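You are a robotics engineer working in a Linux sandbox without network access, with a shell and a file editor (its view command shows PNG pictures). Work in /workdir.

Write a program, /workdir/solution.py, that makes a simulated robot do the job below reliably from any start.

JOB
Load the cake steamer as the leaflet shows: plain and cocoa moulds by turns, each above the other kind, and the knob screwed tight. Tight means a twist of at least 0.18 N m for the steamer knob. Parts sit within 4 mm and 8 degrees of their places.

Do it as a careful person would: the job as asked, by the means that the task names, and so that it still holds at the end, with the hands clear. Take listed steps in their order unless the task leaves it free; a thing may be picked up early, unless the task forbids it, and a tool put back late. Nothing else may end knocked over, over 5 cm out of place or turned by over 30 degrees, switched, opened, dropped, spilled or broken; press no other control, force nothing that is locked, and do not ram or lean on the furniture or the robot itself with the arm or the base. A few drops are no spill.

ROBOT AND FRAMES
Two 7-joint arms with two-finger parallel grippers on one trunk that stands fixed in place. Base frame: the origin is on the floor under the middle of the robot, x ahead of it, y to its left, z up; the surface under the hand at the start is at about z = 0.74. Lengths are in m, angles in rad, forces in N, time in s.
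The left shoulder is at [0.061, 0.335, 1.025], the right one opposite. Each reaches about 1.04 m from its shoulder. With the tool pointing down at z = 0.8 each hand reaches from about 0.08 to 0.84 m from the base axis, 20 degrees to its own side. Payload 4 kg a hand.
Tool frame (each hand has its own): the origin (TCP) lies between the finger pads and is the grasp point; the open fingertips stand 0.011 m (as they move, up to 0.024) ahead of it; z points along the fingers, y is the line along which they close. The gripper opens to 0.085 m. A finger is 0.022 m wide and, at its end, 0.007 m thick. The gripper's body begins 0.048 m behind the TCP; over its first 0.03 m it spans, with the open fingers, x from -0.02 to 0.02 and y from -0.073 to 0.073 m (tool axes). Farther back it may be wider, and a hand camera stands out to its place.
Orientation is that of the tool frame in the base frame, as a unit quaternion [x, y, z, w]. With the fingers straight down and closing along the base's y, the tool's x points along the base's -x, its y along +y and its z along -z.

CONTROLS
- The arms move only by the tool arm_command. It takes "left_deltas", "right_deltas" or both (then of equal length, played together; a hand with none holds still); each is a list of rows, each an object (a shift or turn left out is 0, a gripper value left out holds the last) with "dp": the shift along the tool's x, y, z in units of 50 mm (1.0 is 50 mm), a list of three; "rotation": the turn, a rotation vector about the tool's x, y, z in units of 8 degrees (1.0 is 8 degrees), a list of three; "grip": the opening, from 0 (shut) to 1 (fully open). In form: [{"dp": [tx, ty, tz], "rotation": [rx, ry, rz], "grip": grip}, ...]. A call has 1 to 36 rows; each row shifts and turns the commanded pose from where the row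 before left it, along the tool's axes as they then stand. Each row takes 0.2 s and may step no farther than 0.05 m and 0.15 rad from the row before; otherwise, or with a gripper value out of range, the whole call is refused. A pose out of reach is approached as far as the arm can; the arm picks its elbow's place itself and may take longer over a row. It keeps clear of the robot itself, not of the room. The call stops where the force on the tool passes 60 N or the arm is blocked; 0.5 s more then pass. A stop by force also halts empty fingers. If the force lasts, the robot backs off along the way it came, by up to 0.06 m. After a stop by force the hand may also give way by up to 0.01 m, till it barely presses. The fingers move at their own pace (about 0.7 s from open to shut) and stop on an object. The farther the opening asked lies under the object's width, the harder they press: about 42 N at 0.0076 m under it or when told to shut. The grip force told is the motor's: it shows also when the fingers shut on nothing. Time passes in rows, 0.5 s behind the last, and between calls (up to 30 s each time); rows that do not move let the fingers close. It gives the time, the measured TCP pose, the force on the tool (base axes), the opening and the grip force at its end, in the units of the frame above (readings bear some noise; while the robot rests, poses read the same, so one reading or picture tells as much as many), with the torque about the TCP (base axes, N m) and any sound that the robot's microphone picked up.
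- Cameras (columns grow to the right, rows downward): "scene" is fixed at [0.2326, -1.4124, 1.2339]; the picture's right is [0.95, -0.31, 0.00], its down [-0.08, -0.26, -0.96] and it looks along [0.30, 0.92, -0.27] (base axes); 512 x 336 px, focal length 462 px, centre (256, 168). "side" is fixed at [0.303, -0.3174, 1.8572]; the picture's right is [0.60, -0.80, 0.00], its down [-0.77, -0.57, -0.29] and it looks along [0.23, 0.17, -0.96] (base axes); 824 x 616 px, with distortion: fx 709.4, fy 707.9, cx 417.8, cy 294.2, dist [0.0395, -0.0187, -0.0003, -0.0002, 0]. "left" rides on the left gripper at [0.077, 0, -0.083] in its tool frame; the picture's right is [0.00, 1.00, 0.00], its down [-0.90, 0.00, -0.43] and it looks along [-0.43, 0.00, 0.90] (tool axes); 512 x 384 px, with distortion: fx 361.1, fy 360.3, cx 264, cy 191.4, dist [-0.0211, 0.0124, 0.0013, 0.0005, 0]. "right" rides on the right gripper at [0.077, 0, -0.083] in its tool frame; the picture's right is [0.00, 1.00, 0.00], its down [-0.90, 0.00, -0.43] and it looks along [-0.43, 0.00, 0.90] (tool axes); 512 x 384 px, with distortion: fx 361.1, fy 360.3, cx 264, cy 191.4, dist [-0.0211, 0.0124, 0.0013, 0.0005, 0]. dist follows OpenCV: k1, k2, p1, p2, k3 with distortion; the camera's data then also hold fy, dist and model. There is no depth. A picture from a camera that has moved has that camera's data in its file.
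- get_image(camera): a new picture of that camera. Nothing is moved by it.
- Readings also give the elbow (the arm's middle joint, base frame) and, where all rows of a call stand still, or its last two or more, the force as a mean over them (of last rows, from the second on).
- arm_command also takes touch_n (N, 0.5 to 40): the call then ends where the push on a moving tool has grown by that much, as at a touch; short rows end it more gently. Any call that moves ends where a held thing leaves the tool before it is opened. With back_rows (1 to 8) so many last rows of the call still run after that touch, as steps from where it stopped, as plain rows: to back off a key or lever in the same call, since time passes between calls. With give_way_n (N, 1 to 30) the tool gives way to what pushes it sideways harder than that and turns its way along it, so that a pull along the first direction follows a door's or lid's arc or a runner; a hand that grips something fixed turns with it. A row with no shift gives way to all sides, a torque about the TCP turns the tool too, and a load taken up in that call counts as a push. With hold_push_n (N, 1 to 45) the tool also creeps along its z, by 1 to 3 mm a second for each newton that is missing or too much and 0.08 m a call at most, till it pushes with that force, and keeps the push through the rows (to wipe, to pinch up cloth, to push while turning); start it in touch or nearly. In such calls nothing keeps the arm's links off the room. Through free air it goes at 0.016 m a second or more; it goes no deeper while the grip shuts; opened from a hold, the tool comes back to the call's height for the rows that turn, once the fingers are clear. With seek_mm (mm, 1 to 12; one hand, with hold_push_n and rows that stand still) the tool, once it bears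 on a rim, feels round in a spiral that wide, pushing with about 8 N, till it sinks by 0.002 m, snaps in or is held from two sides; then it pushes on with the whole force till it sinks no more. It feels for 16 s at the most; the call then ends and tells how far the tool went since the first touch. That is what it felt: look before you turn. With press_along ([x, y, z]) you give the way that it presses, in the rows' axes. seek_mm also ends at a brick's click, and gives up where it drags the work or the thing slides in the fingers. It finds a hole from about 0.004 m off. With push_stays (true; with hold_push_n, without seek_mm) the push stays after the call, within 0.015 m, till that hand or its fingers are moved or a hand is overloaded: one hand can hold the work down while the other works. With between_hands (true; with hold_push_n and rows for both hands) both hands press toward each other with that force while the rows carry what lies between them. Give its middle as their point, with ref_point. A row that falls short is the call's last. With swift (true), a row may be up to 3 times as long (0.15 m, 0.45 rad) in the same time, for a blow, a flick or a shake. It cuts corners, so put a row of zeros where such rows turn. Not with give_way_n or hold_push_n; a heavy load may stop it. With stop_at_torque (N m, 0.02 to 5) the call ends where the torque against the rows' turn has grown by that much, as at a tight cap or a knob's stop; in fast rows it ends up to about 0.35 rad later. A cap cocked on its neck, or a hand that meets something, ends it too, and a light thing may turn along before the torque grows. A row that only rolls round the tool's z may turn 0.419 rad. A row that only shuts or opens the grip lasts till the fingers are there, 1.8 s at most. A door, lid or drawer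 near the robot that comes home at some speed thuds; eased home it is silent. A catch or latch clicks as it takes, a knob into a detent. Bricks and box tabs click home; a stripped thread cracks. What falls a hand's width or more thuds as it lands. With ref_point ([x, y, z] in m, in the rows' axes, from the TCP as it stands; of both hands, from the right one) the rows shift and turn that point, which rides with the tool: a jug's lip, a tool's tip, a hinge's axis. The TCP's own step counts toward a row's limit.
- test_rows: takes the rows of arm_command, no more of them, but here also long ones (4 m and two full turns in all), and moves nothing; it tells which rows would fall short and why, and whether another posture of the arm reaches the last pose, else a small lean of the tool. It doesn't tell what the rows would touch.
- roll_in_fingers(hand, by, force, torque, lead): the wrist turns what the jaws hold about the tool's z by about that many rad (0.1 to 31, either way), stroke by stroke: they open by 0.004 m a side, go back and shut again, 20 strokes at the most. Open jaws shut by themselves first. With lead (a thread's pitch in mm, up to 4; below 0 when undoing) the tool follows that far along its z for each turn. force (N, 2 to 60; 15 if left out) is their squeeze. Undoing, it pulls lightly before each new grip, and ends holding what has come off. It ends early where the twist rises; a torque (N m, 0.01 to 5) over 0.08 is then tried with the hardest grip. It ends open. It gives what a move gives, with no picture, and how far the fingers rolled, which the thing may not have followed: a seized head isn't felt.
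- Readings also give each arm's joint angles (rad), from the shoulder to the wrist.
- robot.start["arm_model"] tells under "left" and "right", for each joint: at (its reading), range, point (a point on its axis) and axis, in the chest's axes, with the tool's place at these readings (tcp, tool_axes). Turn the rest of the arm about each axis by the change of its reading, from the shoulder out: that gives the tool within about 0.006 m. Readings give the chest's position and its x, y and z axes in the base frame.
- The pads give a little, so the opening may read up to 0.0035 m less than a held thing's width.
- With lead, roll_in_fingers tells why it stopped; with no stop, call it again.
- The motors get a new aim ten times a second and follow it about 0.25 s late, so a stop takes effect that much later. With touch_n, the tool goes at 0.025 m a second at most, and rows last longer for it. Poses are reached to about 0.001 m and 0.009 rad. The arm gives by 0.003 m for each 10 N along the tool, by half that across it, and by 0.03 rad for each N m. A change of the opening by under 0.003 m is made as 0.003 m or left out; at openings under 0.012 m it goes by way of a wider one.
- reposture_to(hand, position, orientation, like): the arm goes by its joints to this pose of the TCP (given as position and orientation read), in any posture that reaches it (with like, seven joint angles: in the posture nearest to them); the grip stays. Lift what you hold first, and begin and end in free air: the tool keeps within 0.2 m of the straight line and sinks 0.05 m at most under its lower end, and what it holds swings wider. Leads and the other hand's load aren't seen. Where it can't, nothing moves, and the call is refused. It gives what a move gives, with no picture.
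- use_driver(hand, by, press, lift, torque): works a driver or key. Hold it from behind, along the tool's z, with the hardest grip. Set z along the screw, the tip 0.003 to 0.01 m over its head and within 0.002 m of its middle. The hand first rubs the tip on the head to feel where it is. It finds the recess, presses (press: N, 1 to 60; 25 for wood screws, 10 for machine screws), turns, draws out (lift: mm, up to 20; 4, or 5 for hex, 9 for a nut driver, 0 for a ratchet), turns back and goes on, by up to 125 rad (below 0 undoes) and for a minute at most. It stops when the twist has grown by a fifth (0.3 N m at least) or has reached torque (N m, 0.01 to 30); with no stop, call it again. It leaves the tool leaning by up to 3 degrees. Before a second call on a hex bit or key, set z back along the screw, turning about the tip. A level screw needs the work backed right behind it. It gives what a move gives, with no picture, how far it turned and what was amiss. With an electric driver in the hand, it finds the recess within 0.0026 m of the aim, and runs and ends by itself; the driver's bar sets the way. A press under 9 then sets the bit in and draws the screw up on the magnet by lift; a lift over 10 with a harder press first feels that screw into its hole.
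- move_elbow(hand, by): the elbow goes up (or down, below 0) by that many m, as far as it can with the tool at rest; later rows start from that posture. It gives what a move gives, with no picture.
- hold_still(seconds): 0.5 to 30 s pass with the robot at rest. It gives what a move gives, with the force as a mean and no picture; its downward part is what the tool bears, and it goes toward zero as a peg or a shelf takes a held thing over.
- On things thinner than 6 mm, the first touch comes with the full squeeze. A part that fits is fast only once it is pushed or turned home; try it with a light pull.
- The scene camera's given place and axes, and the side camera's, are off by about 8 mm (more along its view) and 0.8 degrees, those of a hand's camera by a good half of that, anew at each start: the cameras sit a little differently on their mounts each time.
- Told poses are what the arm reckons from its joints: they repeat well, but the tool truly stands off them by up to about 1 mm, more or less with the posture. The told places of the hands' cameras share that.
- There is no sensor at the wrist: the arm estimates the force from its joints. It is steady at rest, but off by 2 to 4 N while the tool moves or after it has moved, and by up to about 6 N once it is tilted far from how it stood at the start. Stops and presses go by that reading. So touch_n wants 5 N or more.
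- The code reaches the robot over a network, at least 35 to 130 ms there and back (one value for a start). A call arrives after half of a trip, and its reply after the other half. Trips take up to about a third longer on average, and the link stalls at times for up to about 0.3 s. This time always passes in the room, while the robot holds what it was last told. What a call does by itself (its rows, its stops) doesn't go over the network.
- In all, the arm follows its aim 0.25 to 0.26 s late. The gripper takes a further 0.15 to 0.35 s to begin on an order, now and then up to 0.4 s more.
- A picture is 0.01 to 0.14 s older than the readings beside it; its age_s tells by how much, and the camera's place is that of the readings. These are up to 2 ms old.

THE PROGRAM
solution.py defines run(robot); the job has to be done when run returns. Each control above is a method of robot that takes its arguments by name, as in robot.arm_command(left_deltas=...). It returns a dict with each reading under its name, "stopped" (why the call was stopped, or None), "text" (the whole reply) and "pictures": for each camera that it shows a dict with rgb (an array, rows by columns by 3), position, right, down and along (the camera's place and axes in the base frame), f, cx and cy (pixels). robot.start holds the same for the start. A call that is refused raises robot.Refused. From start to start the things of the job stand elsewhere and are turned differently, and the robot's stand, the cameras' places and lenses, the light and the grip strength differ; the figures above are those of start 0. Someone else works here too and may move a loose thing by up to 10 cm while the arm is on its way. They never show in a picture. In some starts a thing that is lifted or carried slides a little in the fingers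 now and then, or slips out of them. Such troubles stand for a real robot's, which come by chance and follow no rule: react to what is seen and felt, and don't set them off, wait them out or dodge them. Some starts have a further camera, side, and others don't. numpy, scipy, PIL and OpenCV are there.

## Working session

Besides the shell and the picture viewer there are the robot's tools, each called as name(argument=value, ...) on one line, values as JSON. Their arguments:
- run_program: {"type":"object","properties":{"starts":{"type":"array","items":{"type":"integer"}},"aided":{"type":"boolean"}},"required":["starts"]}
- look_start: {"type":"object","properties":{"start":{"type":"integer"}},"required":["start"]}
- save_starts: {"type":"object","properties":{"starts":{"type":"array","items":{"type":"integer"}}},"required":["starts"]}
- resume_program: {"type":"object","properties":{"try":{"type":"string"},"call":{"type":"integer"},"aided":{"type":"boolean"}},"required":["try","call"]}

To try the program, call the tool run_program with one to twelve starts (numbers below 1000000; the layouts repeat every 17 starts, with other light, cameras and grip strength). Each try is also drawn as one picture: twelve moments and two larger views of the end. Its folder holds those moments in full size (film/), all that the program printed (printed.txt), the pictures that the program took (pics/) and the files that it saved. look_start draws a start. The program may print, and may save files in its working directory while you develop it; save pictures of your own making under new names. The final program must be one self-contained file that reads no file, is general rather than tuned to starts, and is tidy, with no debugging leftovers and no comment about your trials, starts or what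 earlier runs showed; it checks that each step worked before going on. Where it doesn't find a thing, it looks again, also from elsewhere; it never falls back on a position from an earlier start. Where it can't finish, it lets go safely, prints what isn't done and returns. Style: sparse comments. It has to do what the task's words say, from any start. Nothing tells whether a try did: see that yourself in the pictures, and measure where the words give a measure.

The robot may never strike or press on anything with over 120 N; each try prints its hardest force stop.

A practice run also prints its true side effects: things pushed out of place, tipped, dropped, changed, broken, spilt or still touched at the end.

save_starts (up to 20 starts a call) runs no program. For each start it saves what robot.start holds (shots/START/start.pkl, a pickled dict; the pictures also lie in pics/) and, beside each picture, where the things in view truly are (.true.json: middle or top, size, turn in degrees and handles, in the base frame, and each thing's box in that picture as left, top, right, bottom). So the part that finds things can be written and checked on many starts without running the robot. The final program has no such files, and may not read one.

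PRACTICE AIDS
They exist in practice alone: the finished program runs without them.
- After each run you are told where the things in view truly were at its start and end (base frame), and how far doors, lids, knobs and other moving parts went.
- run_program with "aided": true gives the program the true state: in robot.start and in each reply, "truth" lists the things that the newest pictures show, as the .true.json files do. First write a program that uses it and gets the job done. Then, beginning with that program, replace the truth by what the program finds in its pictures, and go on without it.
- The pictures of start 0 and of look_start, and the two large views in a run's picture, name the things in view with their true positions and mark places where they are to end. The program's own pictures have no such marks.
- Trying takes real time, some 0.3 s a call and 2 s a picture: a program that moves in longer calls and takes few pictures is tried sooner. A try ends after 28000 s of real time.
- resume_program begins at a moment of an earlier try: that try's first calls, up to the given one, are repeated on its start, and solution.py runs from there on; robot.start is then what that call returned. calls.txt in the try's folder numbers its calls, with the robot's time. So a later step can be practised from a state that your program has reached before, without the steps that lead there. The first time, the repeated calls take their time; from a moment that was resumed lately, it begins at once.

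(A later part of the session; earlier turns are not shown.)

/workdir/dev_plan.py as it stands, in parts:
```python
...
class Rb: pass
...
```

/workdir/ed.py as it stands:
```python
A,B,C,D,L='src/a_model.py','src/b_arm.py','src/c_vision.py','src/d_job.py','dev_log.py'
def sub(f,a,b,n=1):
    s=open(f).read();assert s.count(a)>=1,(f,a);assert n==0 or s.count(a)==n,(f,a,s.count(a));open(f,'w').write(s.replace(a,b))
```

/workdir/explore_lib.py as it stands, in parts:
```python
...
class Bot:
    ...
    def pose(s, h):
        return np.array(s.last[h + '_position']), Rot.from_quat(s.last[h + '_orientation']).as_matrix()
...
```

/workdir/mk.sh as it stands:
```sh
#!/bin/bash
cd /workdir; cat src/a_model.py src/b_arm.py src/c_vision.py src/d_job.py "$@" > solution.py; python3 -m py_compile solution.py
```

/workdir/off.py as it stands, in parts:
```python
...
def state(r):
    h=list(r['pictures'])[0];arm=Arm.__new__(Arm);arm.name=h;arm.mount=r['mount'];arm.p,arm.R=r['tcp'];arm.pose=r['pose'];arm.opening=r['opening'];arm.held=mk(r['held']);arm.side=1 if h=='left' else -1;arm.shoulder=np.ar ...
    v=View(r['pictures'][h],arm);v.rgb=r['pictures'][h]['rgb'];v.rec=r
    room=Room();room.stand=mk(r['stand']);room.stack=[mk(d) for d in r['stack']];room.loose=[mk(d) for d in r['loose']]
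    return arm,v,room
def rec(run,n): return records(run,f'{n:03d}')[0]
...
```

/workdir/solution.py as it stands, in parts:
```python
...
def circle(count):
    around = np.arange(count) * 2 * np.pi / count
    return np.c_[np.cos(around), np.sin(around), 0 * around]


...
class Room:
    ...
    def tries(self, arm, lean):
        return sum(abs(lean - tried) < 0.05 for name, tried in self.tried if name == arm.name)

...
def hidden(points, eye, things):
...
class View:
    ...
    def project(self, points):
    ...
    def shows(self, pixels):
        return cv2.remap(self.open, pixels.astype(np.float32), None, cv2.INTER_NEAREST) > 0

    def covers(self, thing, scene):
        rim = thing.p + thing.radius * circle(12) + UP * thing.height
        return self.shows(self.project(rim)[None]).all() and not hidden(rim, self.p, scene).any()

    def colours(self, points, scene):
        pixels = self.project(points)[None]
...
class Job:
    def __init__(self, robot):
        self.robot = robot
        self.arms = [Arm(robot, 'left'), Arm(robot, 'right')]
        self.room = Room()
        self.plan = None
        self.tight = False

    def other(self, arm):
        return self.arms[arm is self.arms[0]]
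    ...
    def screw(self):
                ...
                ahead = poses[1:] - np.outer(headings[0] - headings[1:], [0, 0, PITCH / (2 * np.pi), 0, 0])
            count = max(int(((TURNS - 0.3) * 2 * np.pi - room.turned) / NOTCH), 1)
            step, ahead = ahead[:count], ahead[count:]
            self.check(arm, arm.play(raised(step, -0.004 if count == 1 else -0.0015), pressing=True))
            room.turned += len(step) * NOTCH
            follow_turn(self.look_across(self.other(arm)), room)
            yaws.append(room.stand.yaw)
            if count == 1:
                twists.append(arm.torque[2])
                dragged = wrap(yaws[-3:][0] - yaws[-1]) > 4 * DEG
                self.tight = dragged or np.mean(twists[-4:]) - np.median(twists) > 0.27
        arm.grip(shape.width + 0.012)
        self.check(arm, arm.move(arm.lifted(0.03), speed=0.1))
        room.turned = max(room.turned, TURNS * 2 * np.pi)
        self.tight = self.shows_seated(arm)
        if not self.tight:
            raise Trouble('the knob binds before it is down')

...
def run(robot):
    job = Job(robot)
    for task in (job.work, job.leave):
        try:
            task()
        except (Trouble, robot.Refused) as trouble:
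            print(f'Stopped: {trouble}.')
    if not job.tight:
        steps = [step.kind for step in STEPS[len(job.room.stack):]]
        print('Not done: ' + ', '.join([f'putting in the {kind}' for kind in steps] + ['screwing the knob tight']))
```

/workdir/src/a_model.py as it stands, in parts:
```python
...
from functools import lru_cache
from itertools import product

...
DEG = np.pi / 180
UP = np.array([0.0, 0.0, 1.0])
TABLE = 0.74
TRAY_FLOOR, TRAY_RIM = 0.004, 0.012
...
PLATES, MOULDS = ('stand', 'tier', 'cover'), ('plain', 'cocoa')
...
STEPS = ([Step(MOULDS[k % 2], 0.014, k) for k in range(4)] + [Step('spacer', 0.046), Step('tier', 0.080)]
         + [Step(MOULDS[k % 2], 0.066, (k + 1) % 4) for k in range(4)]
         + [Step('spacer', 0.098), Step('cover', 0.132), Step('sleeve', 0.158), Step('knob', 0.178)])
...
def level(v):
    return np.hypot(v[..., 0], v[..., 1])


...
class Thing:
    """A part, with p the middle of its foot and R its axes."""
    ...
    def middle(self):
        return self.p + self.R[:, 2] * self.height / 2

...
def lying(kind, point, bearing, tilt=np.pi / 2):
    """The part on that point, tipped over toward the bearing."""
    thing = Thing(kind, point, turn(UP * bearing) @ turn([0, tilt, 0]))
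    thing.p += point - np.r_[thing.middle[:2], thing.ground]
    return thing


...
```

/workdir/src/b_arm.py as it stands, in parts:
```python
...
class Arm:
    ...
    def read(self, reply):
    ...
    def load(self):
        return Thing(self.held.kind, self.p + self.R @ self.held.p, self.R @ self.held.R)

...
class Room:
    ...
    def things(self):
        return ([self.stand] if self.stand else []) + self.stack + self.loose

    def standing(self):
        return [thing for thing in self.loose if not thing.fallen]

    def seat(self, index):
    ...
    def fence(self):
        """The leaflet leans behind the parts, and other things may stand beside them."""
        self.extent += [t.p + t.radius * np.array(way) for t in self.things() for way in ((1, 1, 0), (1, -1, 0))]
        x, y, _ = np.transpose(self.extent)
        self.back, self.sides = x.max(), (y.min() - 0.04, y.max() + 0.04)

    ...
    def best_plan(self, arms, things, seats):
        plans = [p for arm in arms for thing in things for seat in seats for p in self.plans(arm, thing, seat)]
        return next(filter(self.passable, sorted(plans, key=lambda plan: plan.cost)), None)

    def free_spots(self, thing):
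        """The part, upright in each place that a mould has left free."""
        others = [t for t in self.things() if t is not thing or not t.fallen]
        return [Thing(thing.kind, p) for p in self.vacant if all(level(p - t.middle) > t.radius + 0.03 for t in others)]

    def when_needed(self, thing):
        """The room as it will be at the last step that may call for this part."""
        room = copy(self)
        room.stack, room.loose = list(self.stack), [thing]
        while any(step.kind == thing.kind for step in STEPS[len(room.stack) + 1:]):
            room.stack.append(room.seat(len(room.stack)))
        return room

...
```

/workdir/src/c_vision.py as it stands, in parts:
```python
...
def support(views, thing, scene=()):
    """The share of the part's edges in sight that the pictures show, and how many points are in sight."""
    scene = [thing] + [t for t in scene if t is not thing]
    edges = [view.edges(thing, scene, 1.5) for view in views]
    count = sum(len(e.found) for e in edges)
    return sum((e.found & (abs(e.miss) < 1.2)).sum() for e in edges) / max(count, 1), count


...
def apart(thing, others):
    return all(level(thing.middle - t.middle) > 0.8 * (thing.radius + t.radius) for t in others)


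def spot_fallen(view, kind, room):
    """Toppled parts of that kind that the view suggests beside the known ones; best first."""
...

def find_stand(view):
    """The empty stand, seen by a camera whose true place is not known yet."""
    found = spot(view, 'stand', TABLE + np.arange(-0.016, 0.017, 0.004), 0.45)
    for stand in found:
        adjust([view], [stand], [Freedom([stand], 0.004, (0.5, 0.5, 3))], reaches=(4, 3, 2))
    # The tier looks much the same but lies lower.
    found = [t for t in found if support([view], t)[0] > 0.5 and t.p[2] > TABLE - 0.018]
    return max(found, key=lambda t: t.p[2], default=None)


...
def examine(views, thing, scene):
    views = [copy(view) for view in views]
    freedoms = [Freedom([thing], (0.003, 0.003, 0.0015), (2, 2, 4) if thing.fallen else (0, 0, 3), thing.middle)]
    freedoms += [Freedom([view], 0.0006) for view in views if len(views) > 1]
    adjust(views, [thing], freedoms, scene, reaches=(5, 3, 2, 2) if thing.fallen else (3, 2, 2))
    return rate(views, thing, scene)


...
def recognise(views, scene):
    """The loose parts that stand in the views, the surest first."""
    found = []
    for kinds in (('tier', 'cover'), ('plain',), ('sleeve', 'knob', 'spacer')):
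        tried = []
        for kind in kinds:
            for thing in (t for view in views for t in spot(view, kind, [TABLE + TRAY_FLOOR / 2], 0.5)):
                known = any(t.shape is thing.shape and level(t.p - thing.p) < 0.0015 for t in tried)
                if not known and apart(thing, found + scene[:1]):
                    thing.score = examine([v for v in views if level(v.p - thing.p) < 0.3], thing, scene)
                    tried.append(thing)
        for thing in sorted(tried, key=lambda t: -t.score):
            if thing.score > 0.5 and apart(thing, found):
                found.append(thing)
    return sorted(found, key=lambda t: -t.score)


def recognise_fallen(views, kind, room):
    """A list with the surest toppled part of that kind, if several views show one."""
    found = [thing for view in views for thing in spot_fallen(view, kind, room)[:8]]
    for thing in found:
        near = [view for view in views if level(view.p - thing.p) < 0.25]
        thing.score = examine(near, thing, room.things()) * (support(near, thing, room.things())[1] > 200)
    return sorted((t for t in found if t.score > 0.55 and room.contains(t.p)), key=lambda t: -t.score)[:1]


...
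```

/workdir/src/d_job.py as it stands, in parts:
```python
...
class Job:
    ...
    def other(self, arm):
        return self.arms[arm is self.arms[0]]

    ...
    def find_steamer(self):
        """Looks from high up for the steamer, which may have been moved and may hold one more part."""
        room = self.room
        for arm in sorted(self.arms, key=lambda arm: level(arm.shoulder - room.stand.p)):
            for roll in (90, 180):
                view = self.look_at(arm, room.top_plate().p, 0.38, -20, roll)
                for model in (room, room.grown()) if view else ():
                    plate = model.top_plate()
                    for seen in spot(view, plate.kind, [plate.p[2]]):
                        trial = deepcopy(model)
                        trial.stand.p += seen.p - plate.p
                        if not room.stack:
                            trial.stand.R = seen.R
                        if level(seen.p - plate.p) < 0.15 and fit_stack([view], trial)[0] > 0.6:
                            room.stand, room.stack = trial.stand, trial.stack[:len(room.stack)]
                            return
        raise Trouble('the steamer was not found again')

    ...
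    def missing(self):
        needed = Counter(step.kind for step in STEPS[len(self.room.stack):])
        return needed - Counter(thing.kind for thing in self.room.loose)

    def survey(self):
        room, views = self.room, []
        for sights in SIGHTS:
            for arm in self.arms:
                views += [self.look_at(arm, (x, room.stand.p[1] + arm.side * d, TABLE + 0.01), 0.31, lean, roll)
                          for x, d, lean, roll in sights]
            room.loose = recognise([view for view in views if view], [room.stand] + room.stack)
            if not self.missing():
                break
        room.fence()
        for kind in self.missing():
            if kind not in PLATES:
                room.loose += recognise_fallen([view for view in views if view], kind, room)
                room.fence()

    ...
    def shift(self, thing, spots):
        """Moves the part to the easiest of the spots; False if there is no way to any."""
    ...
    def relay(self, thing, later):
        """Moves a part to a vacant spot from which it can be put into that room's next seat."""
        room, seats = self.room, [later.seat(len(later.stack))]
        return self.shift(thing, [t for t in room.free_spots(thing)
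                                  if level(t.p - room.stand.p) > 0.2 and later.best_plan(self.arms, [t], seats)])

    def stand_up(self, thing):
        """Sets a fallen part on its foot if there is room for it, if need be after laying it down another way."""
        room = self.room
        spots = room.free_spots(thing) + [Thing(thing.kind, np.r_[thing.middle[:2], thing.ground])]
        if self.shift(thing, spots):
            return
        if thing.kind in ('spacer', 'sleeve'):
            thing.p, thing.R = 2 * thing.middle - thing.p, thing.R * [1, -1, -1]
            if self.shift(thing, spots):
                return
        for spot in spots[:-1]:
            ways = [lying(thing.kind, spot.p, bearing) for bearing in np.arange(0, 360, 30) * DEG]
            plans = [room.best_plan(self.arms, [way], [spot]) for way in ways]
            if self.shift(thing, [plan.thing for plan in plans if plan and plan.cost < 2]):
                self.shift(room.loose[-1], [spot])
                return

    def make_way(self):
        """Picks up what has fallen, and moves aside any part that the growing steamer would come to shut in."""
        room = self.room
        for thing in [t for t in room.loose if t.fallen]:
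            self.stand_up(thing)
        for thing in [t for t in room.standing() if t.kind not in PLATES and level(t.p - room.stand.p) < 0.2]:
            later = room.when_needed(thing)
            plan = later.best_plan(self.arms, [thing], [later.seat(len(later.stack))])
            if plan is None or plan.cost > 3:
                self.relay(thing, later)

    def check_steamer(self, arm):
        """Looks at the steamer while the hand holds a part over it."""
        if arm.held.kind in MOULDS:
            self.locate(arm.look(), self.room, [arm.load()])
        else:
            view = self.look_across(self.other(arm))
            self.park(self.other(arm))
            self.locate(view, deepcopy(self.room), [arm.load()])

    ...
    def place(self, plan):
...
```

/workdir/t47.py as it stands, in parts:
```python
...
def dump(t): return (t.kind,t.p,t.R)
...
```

View /workdir/o.png

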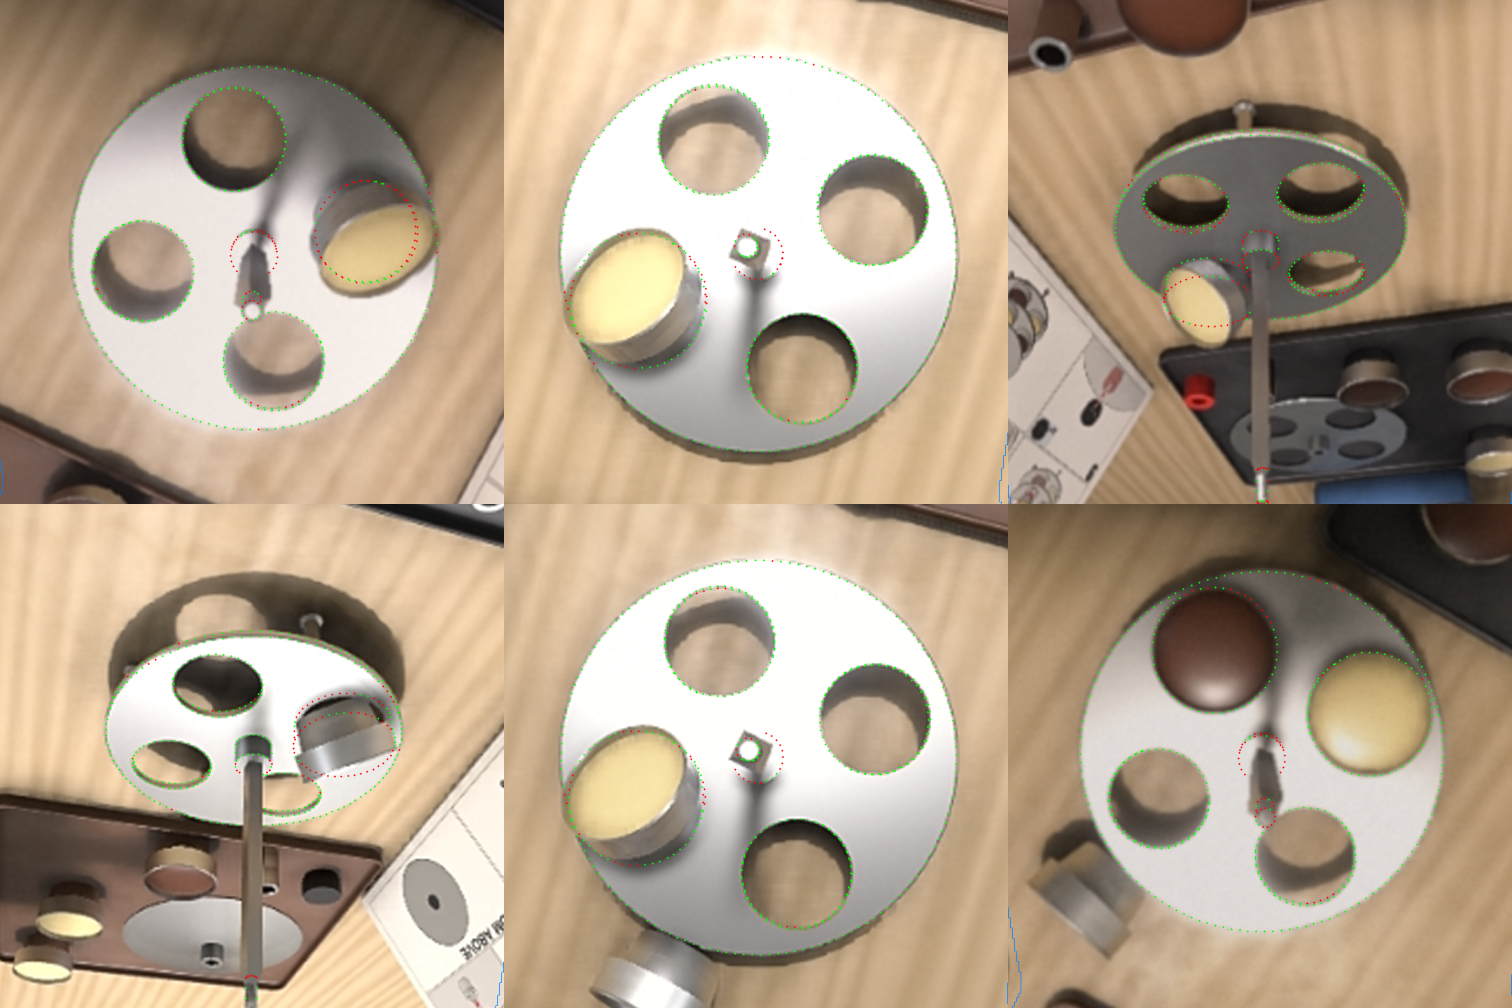

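```bash
cd /workdir && cat > t51.py <<'E'
import re,glob,collections,numpy as np
S=collections.defaultdict(list);Rr=collections.defaultdict(list)
for f in sorted(glob.glob('runs/02[5-9]_start*/dev.txt')+glob.glob('runs/030_start*/dev.txt')):
    run=f.split('/')[1];files={int(x.split('/')[-1][1:4]):x for x in glob.glob(f[:-7]+'x*.pkl')}
    for l in open(f):
        m=re.search(r'x(\d+)\]   stack .*\| (\w+) err \[(.*?)\] tilt [\d.]+/(\d+).* s=([\d.]+)/(\d+)',l)
        if m:
            n=int(m[1]);tag=files[n].split('_',3)[-1][:-4] if n in files else '?'
            e=np.array(m[3].split(),float)
            if int(m[6])>12: S[(m[2] if m[2] not in('plain','cocoa') else m[2],tag.split('_',1)[1],bool(abs(e).max()<3 and int(m[4])<5))].append(float(m[5]))
        if ' recognise ' in l and run<'029':
            for k,s in re.findall(r'([a-z]{3})([01]\.\d\d)',l): Rr[k].append(float(s))
for k in sorted(S): print(k,len(S[k]),np.round(np.percentile(S[k],[0,2,10,25,50,90,100]),2))
for k in Rr: print(k,len(Rr[k]),sorted(Rr[k])[:10])
E
python3 t51.py; cat t48.py
```

```text
from dev_plan import *
from off import rec,state,all_truth,records
from multiprocessing import Pool
def sim(a):
    run,n=a
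    rb=Rb();rb.start=pickle.load(open(f'shots/0/start.pkl','rb'));job=Job(rb);room=job.room
    r=rec(run,n);_,_,rm=state(r);room.stand,room.stack,room.loose=rm.stand,rm.stack,[t for t in rm.loose if not t.fallen];room.vacant=r['vacant']
    for f in glob.glob(f'/tmp/f_{run}_*.pkl'):
        res=[q for q in pickle.load(open(f,'rb')) if q[4]<.006]
        if res: room.loose.append(Thing(*res[0][5]))
    room.fence()
    for a in job.arms: a.pose=a.home;a.opening=.085
    out=[]
    def pick(p):
        room.loose.remove(p.thing);job.plan=p;room.tried=[];out.append(f'{len(room.stack)}:{p.thing.kind} {p.arm.name[0]} c{p.cost:.1f} l{p.pick[4]/DEG:.0f}>{p.place[4]/DEG:.0f} t{p.seat.tilt/DEG:.0f}')
    def set_down(arm,spot,h): room.loose.append(spot)
    job.pick,job.set_down=pick,set_down;t0=time.time()
    while any(t.fallen for t in room.loose):
        job.make_way();seat=room.seat(len(room.stack))
        p=room.best_plan(job.arms,[t for t in room.standing() if t.kind==seat.kind],[seat])
        if p is None: out.append(f'{len(room.stack)}{seat.kind}:NONE');break
        room.loose.remove(p.thing);room.stack.append(seat)
        if seat.kind in MOULDS: room.vacant.append(p.thing.p)
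    return run,out,round(time.time()-t0)
import glob
if __name__=='__main__':
    A=[(f'029_start{s}',n+1) for s,n in ((123,75),(124,78),(125,76),(126,79),(127,77),(128,75),(130,76),(131,78))]
    for r in Pool(2).imap(sim,A): print(*r,flush=True)Traceback (most recent call last):
  File "/workdir/t51.py", line 10, in <module>
    if int(m[6])>12: S[(m[2] if m[2] not in('plain','cocoa') else m[2],tag.split('_',1)[1],bool(abs(e).max()<3 and int(m[4])<5))].append(float(m[5]))
                                                                       ~~~~~~~~~~~~~~~~^^^
IndexError: list index out of range
```

```bash
cd /workdir && sed -i "s/files\[n\].split('_',3)\[-1\]\[:-4\] if n in files else '?'/files[n].split('\/')[-1].split('_',1)[-1][:-4] if n in files else '?_?'/" t51.py && python3 t51.py
```

```text
('cocoa', 'check_steamer', False) 4 [0.76 0.76 0.78 0.81 0.86 0.93 0.95]
('cocoa', 'check_steamer', True) 142 [0.63 0.68 0.8  0.87 0.93 1.   1.  ]
('cocoa', 'fill', False) 1 [0.93 0.93 0.93 0.93 0.93 0.93 0.93]
('cocoa', 'fill', True) 33 [0.72 0.74 0.76 0.8  0.86 0.95 1.  ]
('cocoa', 'look_across', False) 20 [0.04 0.05 0.11 0.13 0.22 0.4  0.71]
('cocoa', 'look_across', True) 115 [0.42 0.47 0.6  0.7  0.79 0.88 1.  ]
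('cocoa', 'look_at', False) 10 [0.11 0.12 0.17 0.21 0.29 0.38 0.98]
('cocoa', 'look_at', True) 190 [0.62 0.72 0.79 0.85 0.91 1.   1.  ]
('cover', 'fill', True) 34 [0.91 0.91 0.93 0.95 0.96 0.98 0.99]
('cover', 'look_across', True) 56 [0.75 0.78 0.82 0.84 0.86 0.91 0.93]
('cover', 'look_at', True) 34 [0.93 0.93 0.95 0.96 0.97 0.98 0.99]
('knob', 'look_across', True) 1 [0.82 0.82 0.82 0.82 0.82 0.82 0.82]
('knob', 'look_at', True) 102 [0.61 0.67 0.73 0.78 0.82 0.91 0.98]
('plain', 'check_steamer', False) 26 [0.45 0.48 0.62 0.8  0.9  0.96 0.98]
('plain', 'check_steamer', True) 263 [0.3  0.44 0.56 0.7  0.84 1.   1.  ]
('plain', 'look_across', False) 16 [0.   0.   0.02 0.05 0.16 0.24 0.39]
('plain', 'look_at', False) 16 [0.12 0.12 0.13 0.2  0.62 0.96 0.99]
('plain', 'look_at', True) 161 [0.73 0.77 0.86 0.9  0.94 0.99 1.  ]
('sleeve', 'fill', True) 34 [0.82 0.84 0.88 0.92 0.94 1.   1.  ]
('sleeve', 'look_across', True) 68 [0.51 0.53 0.62 0.7  0.75 0.79 0.83]
('sleeve', 'look_at', True) 34 [0.85 0.87 0.9  0.94 0.96 1.   1.  ]
('spacer', 'fill', True) 52 [0.53 0.58 0.71 0.77 0.84 0.97 1.  ]
('spacer', 'look_across', False) 2 [0.44 0.45 0.47 0.51 0.58 0.7  0.73]
('spacer', 'look_across', True) 127 [0.33 0.37 0.48 0.56 0.63 0.77 0.92]
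('spacer', 'look_at', True) 55 [0.31 0.37 0.52 0.64 0.76 0.96 1.  ]
('tier', 'check_steamer', False) 15 [0.85 0.86 0.87 0.88 0.89 0.92 0.94]
('tier', 'check_steamer', True) 55 [0.83 0.84 0.86 0.87 0.89 0.92 0.94]
('tier', 'look_at', False) 3 [0.24 0.24 0.24 0.25 0.26 0.26 0.26]
('tier', 'look_at', True) 42 [0.82 0.84 0.86 0.88 0.9  0.93 0.97]
cov 75 [0.89, 0.89, 0.89, 0.89, 0.9, 0.9, 0.9, 0.9, 0.9, 0.91]
spa 129 [0.58, 0.61, 0.75, 0.75, 0.8, 0.8, 0.81, 0.81, 0.82, 0.82]
tie 58 [0.9, 0.9, 0.9, 0.9, 0.91, 0.91, 0.91, 0.91, 0.91, 0.91]
kno 75 [0.75, 0.77, 0.78, 0.78, 0.78, 0.79, 0.79, 0.8, 0.8, 0.8]
coc 214 [0.69, 0.7, 0.71, 0.73, 0.73, 0.74, 0.74, 0.75, 0.75, 0.75]
sle 75 [0.81, 0.81, 0.81, 0.81, 0.82, 0.82, 0.82, 0.82, 0.82, 0.82]
pla 204 [0.62, 0.68, 0.68, 0.7, 0.7, 0.7, 0.71, 0.71, 0.71, 0.72]
```

```bash
cd /workdir && cp -r src src_v5 && python3 - <<'E'
from ed import *
sub(A,"from itertools import product","from itertools import product, takewhile")
sub(C,'''def find_stand(view):''','''def in_holes(kind, room):
    """The ways in which a dropped mould may sit in an empty hole, upright or cocked."""
    empty = takewhile(lambda index: STEPS[index].kind in MOULDS, range(len(room.stack), len(STEPS)))
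    seats = [room.seat(index).p for index in empty if kind in MOULDS]
    ways = product(seats, np.arange(0, 360, 30) * DEG, np.array([25, 45]) * DEG)
    return [Thing(kind, p) for p in seats] + [lying(kind, p + 0.004 * UP, bearing, tilt) for p, bearing, tilt in ways]


def find_stand(view):''')
sub(C,'''    """A list with the surest toppled part of that kind, if several views show one."""
    found = [thing for view in views for thing in spot_fallen(view, kind, room)[:8]]
''','''    """A list with the surest dropped part of that kind, if several views show one."""
    found = [thing for view in views for thing in spot_fallen(view, kind, room)[:8]] + in_holes(kind, room)
''')
sub(C,"if thing.score > 0.5 and apart(thing, found):","if thing.score > (0.58 if thing.kind in MOULDS else 0.5) and apart(thing, found):")
sub(D,'''        room = self.room
        looks = [(arm, self.from_above, 0.7), (self.other(arm), self.look_across, 0.48), (arm, self.look_across, 0.48)]
        # From above, the rod hides a spacer.
        for hand, look, enough in looks[room.stack[-1].kind == 'spacer':]:''','''        room, kind = self.room, self.room.stack[-1].kind
        looks = [(self.other(arm), self.look_across, 0.48), (arm, self.look_across, 0.48)]
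        # From above, the rod hides a spacer, and a cocked mould looks much like a seated one.
        if kind != 'spacer':
            looks.insert(0, (arm, self.from_above, 0.82 if kind in MOULDS else 0.7))
        for hand, look, enough in looks:''')
sub(D,"for kind in self.missing():","for kind in self.missing().elements():")
E
./mk.sh && cat > t52.py <<'E'
from off import *
from multiprocessing import Pool
def one(a):
    run,last,kind=a
    R=[rec(run,n) for n in range(last-45,last+1)];R=[r for r in R if r['tag']=='look_at']
    S=[state(r) for r in R];views=[s[1] for s in S];room=S[-1][2]
    if run.endswith('138'): room.stack=[]
    room.extent=list(R[-1].get('extent',[]))
    room.loose=[t for t in room.loose];room.fence();t0=time.time()
    found=in_holes(kind,room);out=[]
    for t in found:
        near=[v for v in views if level(v.p-t.p)<.25];t.score=examine(near,t,room.things());n=support(near,t,room.things())[1]
        out.append((t.score,n,np.round(t.middle,3).tolist(),round(t.tilt/DEG),t.kind))
    out.sort(key=lambda r:-r[0])
    if run.endswith('138'): t=max(found,key=lambda t:t.score);pickle.dump((t.kind,t.p,t.R),open('/tmp/cocked.pkl','wb'))
    return f'{run} {time.time()-t0:.0f}s\n'+'\n'.join(f'  {r[0]:.2f} {r[1:]}' for r in out[:8])
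if __name__=='__main__':
    for r in Pool(2).imap(one,[('030_start138',79,'plain'),('030_start140',145,'plain'),('030_start135',78,'cocoa'),('030_start140',262,'cocoa')]): print(r,flush=True)
E
timeout 570 python3 t52.py
```

```text
030_start138 47s
  0.80 (640, [0.661, -0.029, 0.782], 44, 'plain')
  0.77 (645, [0.662, -0.029, 0.782], 43, 'plain')
  0.66 (585, [0.664, -0.031, 0.769], 0, 'plain')
  0.62 (634, [0.662, -0.03, 0.781], 35, 'plain')
  0.54 (587, [0.666, -0.03, 0.78], 23, 'plain')
  0.52 (595, [0.662, -0.031, 0.779], 25, 'plain')
  0.51 (584, [0.663, -0.03, 0.78], 28, 'plain')
  0.47 (580, [0.666, -0.032, 0.779], 24, 'plain')
030_start140 19s
  0.30 (541, [0.562, -0.077, 0.782], 21, 'plain')
  0.29 (548, [0.563, -0.078, 0.782], 20, 'plain')
  0.29 (521, [0.562, -0.076, 0.782], 22, 'plain')
  0.26 (513, [0.562, -0.076, 0.782], 24, 'plain')
  0.26 (606, [0.563, -0.079, 0.779], 44, 'plain')
  0.25 (560, [0.564, -0.078, 0.781], 22, 'plain')
  0.24 (536, [0.563, -0.075, 0.782], 27, 'plain')
  0.24 (519, [0.638, -0.067, 0.778], 42, 'plain')
030_start135 26s
  0.27 (507, [0.5, 0.008, 0.782], 24, 'cocoa')
  0.27 (560, [0.509, -0.067, 0.782], 23, 'cocoa')
  0.26 (563, [0.427, 0.002, 0.78], 43, 'cocoa')
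  0.26 (517, [0.501, 0.008, 0.778], 41, 'cocoa')
  0.26 (604, [0.508, -0.067, 0.78], 43, 'cocoa')
  0.26 (555, [0.508, -0.067, 0.782], 25, 'cocoa')
  0.25 (507, [0.434, -0.075, 0.784], 23, 'cocoa')
  0.25 (566, [0.426, 0.002, 0.778], 42, 'cocoa')
030_start140 10s
  0.26 (395, [0.555, -0.002, 0.834], 25, 'cocoa')
  0.26 (431, [0.553, -0.004, 0.834], 25, 'cocoa')
  0.26 (422, [0.636, -0.067, 0.834], 24, 'cocoa')
  0.25 (375, [0.626, 0.008, 0.833], 24, 'cocoa')
  0.24 (390, [0.628, 0.006, 0.833], 26, 'cocoa')
  0.24 (374, [0.628, 0.007, 0.833], 23, 'cocoa')
  0.24 (407, [0.636, -0.067, 0.834], 26, 'cocoa')
  0.24 (416, [0.552, -0.003, 0.833], 22, 'cocoa')
```

```bash
cd /workdir && python3 - <<'E'
from ed import *
s=open(D).read()
a=s.index("    def stand_up(self, thing):");b=s.index("    def check_steamer(")
s=s[:a]+'''    def stand_up(self, thing):
        """Sets a fallen part on its foot, if need be after laying it down another way; False if there is no room."""
        room = self.room
        free = room.free_spots(thing)
        spots = free + [Thing(thing.kind, np.r_[thing.middle[:2], thing.ground])] * (thing.ground < TABLE + TRAY_RIM)
        if self.shift(thing, spots):
            return True
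        if thing.kind in ('spacer', 'sleeve'):
            thing.p, thing.R = 2 * thing.middle - thing.p, thing.R * [1, -1, -1]
            if self.shift(thing, spots):
                return True
        for spot in free:
            ways = [lying(thing.kind, spot.p, bearing) for bearing in np.arange(0, 360, 30) * DEG]
            plans = [room.best_plan(self.arms, [way], [spot]) for way in ways]
            if self.shift(thing, [plan.thing for plan in plans if plan and plan.cost < 2]):
                return self.shift(room.loose[-1], [spot])
        return False

    def make_way(self):
        """Picks up what has fallen, and moves aside any part that the growing steamer would come to shut in."""
        room = self.room
        for thing in [t for t in room.loose if t.fallen]:
            beside = [t for t in room.standing() if t.kind not in PLATES and level(t.p - thing.middle) < 0.1]
            for other in sorted(beside, key=lambda t: level(t.p - thing.middle)) + [None]:
                if self.stand_up(thing) or other is None:
                    break
                self.shift(other, [t for t in room.free_spots(other) if level(t.p - thing.middle) > 0.12])
        for thing in [t for t in room.standing() if t.kind not in PLATES and level(t.p - room.stand.p) < 0.2]:
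            later = room.when_needed(thing)
            plan = later.best_plan(self.arms, [thing], [later.seat(len(later.stack))])
            if plan is None or plan.cost > 3:
                self.relay(thing, later)

'''+s[b:]
open(D,'w').write(s)
E
./mk.sh; cat dev_plan.py | head -30; cat > t53.py <<'E'
from dev_plan import *
from off import rec,state,all_truth,records
from multiprocessing import Pool
def sim(a):
    run,n=a
    rb=Rb();rb.start=pickle.load(open(f'shots/0/start.pkl','rb'));job=Job(rb);room=job.room
    r=rec(run,n);_,_,rm=state(r);room.stand,room.stack,room.loose=rm.stand,rm.stack,rm.loose;room.vacant=r['vacant'];room.extent=r['extent']
    if run.endswith('138'): room.loose.append(Thing(*pickle.load(open('/tmp/cocked.pkl','rb'))))
    room.fence()
    for a in job.arms: a.pose=a.home;a.opening=.085
    out=[[(t.kind,np.round(t.middle,3).tolist(),round(t.tilt/DEG),round(np.arctan2(t.R[1,2],t.R[0,2])/DEG)) for t in room.loose if t.fallen]]
    def pick(p):
        room.loose.remove(p.thing);job.plan=p;room.tried=[];out.append(f'{len(room.stack)}:{p.thing.kind} {p.arm.name[0]} c{p.cost:.1f} l{p.pick[4]/DEG:.0f}>{p.place[4]/DEG:.0f} t{p.seat.tilt/DEG:.0f}')
        if p.thing.kind in MOULDS and not p.thing.fallen: room.vacant.append(p.thing.p)
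    def set_down(arm,spot,h): room.loose.append(spot)
    job.pick,job.set_down=pick,set_down;t0=time.time()
    while any(t.fallen for t in room.loose):
        job.make_way();seat=room.seat(len(room.stack))
        p=room.best_plan(job.arms,[t for t in room.standing() if t.kind==seat.kind],[seat])
        if p is None: out.append(f'{len(room.stack)}{seat.kind}:NONE');break
        room.loose.remove(p.thing);room.stack.append(seat)
        if seat.kind in MOULDS: room.vacant.append(p.thing.p)
    return run,out,round(time.time()-t0)
if __name__=='__main__':
    for r in Pool(2).imap(sim,[('030_start138',80),('030_start140',82)]): print(*r,flush=True)
E
timeout 570 python3 t53.py
```

```text
import pickle,json,glob,time,sys
from solution import *
NAMES={'plain batter mould':'plain','cocoa batter mould':'cocoa','spacer tube':'spacer','steamer tier':'tier','drip cover':'cover','grip sleeve':'sleeve','steamer knob':'knob','steamer stand':'stand'}
def truth_things(s):
    seen={}
    for f in glob.glob(f'shots/{s}/pics/*.true.json'):
        for t in json.load(open(f))['things']:
            if t['name'] in NAMES: seen[(t['name'],tuple(t['centre']))]=Thing(NAMES[t['name']],[*t['centre'][:2],t['foot_top_z'][0]],turn(UP*t['yaw']*DEG))
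    return list(seen.values())
class Rb: pass
if __name__=='__main__':
  for s in map(int,sys.argv[1:]):
    rb=Rb();rb.start=pickle.load(open(f'shots/{s}/start.pkl','rb'))
    arms=[Arm(rb,'left'),Arm(rb,'right')];room=Room();T=truth_things(s)
    room.stand=st=[t for t in T if t.kind=='stand'][0];room.loose=[t for t in T if t.kind!='stand'];room.fence()
    R=turn(UP*wrap(st.yaw,np.pi/2));steps=[]
    for lv,z in enumerate((.014,.066)):
        for k in (0,3,1,2): steps.append(Thing(('plain','cocoa')[(k+lv)%2],st.p+R@np.r_[HOLES[k][:2],0]+UP*z))
        steps+= [Thing('spacer',st.p+UP*.046),Thing('tier',st.p+UP*.080,R)] if lv==0 else [Thing('spacer',st.p+UP*.098),Thing('cover',st.p+UP*.132),Thing('sleeve',st.p+UP*.158),Thing('knob',st.p+UP*.178)]
    print('== start',s,st.p,round(wrap(st.yaw,np.pi/2)/DEG))
    for seat in steps:
        t0=time.time();rise=.046 if seat.kind in('plain','cocoa') else st.p[2]+ROD_TOP+.012-seat.p[2]
        P=[p for a in arms for t in room.loose if t.kind==seat.kind for p in room.plans(a,t,seat,rise)]
        if not P: print(seat.kind,'NONE');continue
        p=min(P,key=lambda p:p.cost);w=seat.shape.width
        g1=[int(1e3*room.clearance(placed_at(q,p.pick[None]),p.thing)[0]) for q in hand_points(round(w+.012,3))];g2=[int(1e3*room.clearance(placed_at(q,p.place[None]))[0]) for q in hand_points(round(w+.006,3))]
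        print(f'{seat.kind:7s}{p.arm.name:6s} cost {p.cost:.2f} lean {p.pick[4]/DEG:4.0f} h {p.pick[3]/DEG:5.0f}->{p.place[3]/DEG:5.0f} gap {g1} {g2} reach {p.arm.margins(p.pick)[0]*1e3:4.0f} {p.arm.margins(raised(p.place,rise))[0]*1e3:4.0f} t {time.time()-t0:.1f}')
        room.loose.remove(p.thing);room.stack.append(seat);p.arm.pose=p.placemultiprocessing.pool.RemoteTraceback: 
"""
Traceback (most recent call last):
  File "/workdir/t53.py", line 18, in sim
    job.make_way();seat=room.seat(len(room.stack))
    ~~~~~~~~~~~~^^
  File "/workdir/solution.py", line 1318, in make_way
    if self.stand_up(thing) or other is None:
       ~~~~~~~~~~~~~^^^^^^^
  File "/workdir/solution.py", line 1298, in stand_up
    spots = free + [Thing(thing.kind, np.r_[thing.middle[:2], thing.ground])] * (thing.ground < TABLE + TRAY_RIM)
                   ~~~~~~~~~~~~~~~~~~~~~~~~~~~~~~~~~~~~~~~~~~~~~~~~~~~~~~~~~~~^~~~~~~~~~~~~~~~~~~~~~~~~~~~~~~~~~~
TypeError: can't multiply sequence by non-int of type 'numpy.bool'
"""

The above exception was the direct cause of the following exception:

Traceback (most recent call last):
  File "/workdir/t53.py", line 25, in <module>
    for r in Pool(2).imap(sim,[('030_start138',80),('030_start140',82)]): print(*r,flush=True)
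             ~~~~~~~~~~~~^^^^^^^^^^^^^^^^^^^^^^^^^^^^^^^^^^^^^^^^^^^^^^^
TypeError: can't multiply sequence by non-int of type 'numpy.bool'
```

```bash
cd /workdir && python3 - <<'E'
from ed import *
sub(D,'''        spots = free + [Thing(thing.kind, np.r_[thing.middle[:2], thing.ground])] * (thing.ground < TABLE + TRAY_RIM)
''','''        here = Thing(thing.kind, np.r_[thing.middle[:2], thing.ground])
        spots = free + [here] if thing.ground < TABLE + TRAY_RIM else free
''')
E
./mk.sh; timeout 570 python3 t53.py
```

```text
030_start138 [[('plain', [0.661, -0.029, 0.782], 44, -41)], '0plain:NONE'] 5
030_start140 [[('plain', [0.63, 0.174, 0.771], 89, -58)], '0:cocoa l c0.7 l-32>-32 t0', '1:plain l c0.4 l-6>-5 t90', '2:plain l c0.8 l-45>45 t0'] 26
```

```bash
cd /workdir && ls runs/030_start138 | grep -v '^x' ; tail -25 runs/030_start138/calls.txt | cut -c1-260; grep " turned " runs/030_start138/dev.txt | tail -12 | cut -c1-230; cat runs/030_start138/printed.txt
```

```text
calls.txt
dev.txt
film
film.png
log.pkl
pics
printed.txt
solution.py
779 1524.8 s arm_command
780 1525.0 s get_image
781 1526.4 s arm_command
782 1526.7 s get_image
783 1528.1 s arm_command
784 1528.3 s get_image
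785 1529.7 s arm_command
786 1529.8 s get_image
787 1531.3 s arm_command
788 1531.4 s get_image
789 1532.9 s arm_command
790 1533.1 s get_image
791 1534.5 s arm_command
792 1534.7 s get_image
793 1536.1 s arm_command
794 1536.2 s get_image
795 1537.7 s arm_command
796 1537.8 s get_image
797 1540.1 s arm_command
798 1541.1 s arm_command
799 1547.5 s arm_command
800 1549.1 s arm_command
801 1550.7 s arm_command
802 1550.9 s get_image
803 1554.2 s arm_command
[774 t1520 x248]   turned 5.91 yaw -13.6 stand err [-0.7  1.8 -0.2] tilt 0.0/0 yaw -1.6 (np.float64(0.9509), [-0.0, 1.0, 7.0], np.float64(0.03)) [(78.0, [0.624, -0.068, 0.834]), (-57.0, [0.624, -0.068, 0.927])]
[776 t1522 x249]   turned 5.93 yaw -14.3 stand err [-0.7  1.5 -0.4] tilt 0.0/0 yaw -2.3 (np.float64(0.9509), [-0.0, 0.0, 6.0], np.float64(-0.02)) [(78.0, [0.624, -0.068, 0.834]), (-65.0, [0.624, -0.068, 0.927])]
[778 t1523 x250]   turned 5.96 yaw -13.4 stand err [-0.6  1.9 -0.2] tilt 0.0/0 yaw -1.4 (np.float64(0.9509), [0.0, -1.0, 6.0], np.float64(-0.03)) [(78.0, [0.624, -0.068, 0.834]), (-73.0, [0.624, -0.068, 0.927])]
[780 t1525 x251]   turned 5.98 yaw -13.8 stand err [-0.7  1.7 -0.3] tilt 0.0/0 yaw -1.8 (np.float64(0.9508), [-1.0, 1.0, 6.0], np.float64(-0.15)) [(78.0, [0.624, -0.068, 0.834]), (-81.0, [0.624, -0.068, 0.927])]
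[782 t1526 x252]   turned 6.00 yaw -13.3 stand err [-0.6  1.9 -0.2] tilt 0.0/0 yaw -1.3 (np.float64(0.9507), [-0.0, -0.0, 7.0], np.float64(0.13)) [(78.0, [0.624, -0.068, 0.834]), (-89.0, [0.624, -0.068, 0.927])]
[784 t1528 x253]   turned 6.02 yaw -14.4 stand err [-0.7  1.7 -0.3] tilt 0.0/0 yaw -2.4 (np.float64(0.9507), [-0.0, -2.0, 7.0], np.float64(-0.03)) [(78.0, [0.624, -0.068, 0.834]), (-97.0, [0.624, -0.068, 0.927])]
[786 t1530 x254]   turned 6.04 yaw -13.4 stand err [-0.6  1.8 -0.2] tilt 0.0/0 yaw -1.4 (np.float64(0.9506), [-1.0, -0.0, 6.0], np.float64(0.19)) [(78.0, [0.624, -0.068, 0.834]), (-103.0, [0.624, -0.068, 0.927])]
[788 t1531 x255]   turned 6.07 yaw -14.3 stand err [-0.6  1.9 -0.2] tilt 0.0/0 yaw -2.3 (np.float64(0.9505), [-1.0, 0.0, 6.0], np.float64(0.22)) [(78.0, [0.624, -0.068, 0.834]), (-109.0, [0.624, -0.068, 0.927])]
[790 t1533 x256]   turned 6.09 yaw -13.5 stand err [-0.6  2.1 -0.1] tilt 0.0/0 yaw -1.5 (np.float64(0.9502), [1.0, -0.0, 4.0], np.float64(0.21)) [(78.0, [0.624, -0.068, 0.834]), (-111.0, [0.624, -0.068, 0.927])]
[792 t1534 x257]   turned 6.11 yaw -14.3 stand err [-0.6  1.9 -0.2] tilt 0.0/0 yaw -2.3 (np.float64(0.9496), [1.0, -1.0, 6.0], np.float64(0.14)) [(78.0, [0.624, -0.068, 0.834]), (-111.0, [0.624, -0.068, 0.927])]
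[794 t1536 x258]   turned 6.13 yaw -13.9 stand err [-0.7  2.  -0.2] tilt 0.0/0 yaw -1.9 (np.float64(0.9494), [1.0, -1.0, 6.0], np.float64(0.28)) [(78.0, [0.624, -0.068, 0.834]), (-111.0, [0.624, -0.068, 0.927])]
[796 t1538 x259]   turned 6.16 yaw -13.8 stand err [-0.6  2.1 -0.1] tilt 0.0/0 yaw -1.8 (np.float64(0.9492), [1.0, -1.0, 5.0], np.float64(0.34)) [(78.0, [0.624, -0.068, 0.834]), (-115.0, [0.624, -0.068, 0.927])]
```

```bash
cd /workdir && python3 - <<'E'
from ed import *
sub(D,"        self.tight = False\n\n","        self.tight, self.twist = False, 0\n\n")
sub(D,'''                twists.append(arm.torque[2])
''','''                twists.append(arm.torque[2])
                self.twist = np.mean(twists[-2:]) - np.median(twists)
''')
sub(D,'''        except (Trouble, robot.Refused) as trouble:
            print(f'Stopped: {trouble}.')
    if not job.tight:
''','''        except Exception as trouble:
            print(f'Stopped: {trouble}.')
    if job.tight:
        print(f'The steamer is loaded; the knob took a twist of about {job.twist:.2f} N m.')
    else:
''')
E
./mk.sh; awk 'length>120{print FILENAME": "FNR": "length": "$0}' src/*.py; python3 - <<'E'
import ast,re
s=open('/workdir/solution.py').read();t=ast.parse(s)
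names=[n.name for n in ast.walk(t) if isinstance(n,(ast.FunctionDef,ast.ClassDef))]
for n in t.body:
    if isinstance(n,ast.Assign):
        names+=[x.id for tg in n.targets for x in ast.walk(tg) if isinstance(x,ast.Name)]
    if isinstance(n,(ast.Import,ast.ImportFrom)): names+=[(a.asname or a.name) for a in n.names]
print([n for n in names if len(re.findall(r'\b'+n+r'\b',s))<2])
E
```

```text
src/b_arm.py: 254: 121:             first += 0.2 * abs(lean) + 0.3 * (lean > 0) + 0.03 * abs(heading - arm.pose[3]) + 0.7 * self.tries(arm, lean)
src/d_job.py: 4: 121: SIGHTS = [[(0.72, d, -25, 110) for d in (0.07, 0.2, 0.33, 0.45)] + [(0.5, d, -25, 110) for d in (0.45, 0.33, 0.2, 0.07)],
['covers']
```

```bash
cd /workdir && python3 - <<'E'
from ed import *
sub(C,'''    def covers(self, thing, scene):
        rim = thing.p + thing.radius * circle(12) + UP * thing.height
        return self.shows(self.project(rim)[None]).all() and not hidden(rim, self.p, scene).any()

''','')
sub(B,'''            first += 0.2 * abs(lean) + 0.3 * (lean > 0) + 0.03 * abs(heading - arm.pose[3]) + 0.7 * self.tries(arm, lean)
''','''            first += 0.2 * abs(lean) + 0.3 * (lean > 0) + 0.03 * abs(heading - arm.pose[3])
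            first += 0.7 * self.tries(arm, lean)
''')
sub(D,'''SIGHTS = [[(0.72, d, -25, 110) for d in (0.07, 0.2, 0.33, 0.45)] + [(0.5, d, -25, 110) for d in (0.45, 0.33, 0.2, 0.07)],
''','''SIGHTS = [[(0.72, d, -25, 110) for d in (0.07, 0.2, 0.33, 0.45)]
          + [(0.5, d, -25, 110) for d in (0.45, 0.33, 0.2, 0.07)],
''')
E
./mk.sh; awk 'length>120' solution.py; grep -n "covers" *.py | head -3; rm -rf src_v6; cp -r src src_v6
```

```text
t19.py:14:                if out and not v.covers(t,[q for q in room.things() if q is not t]): continue
```

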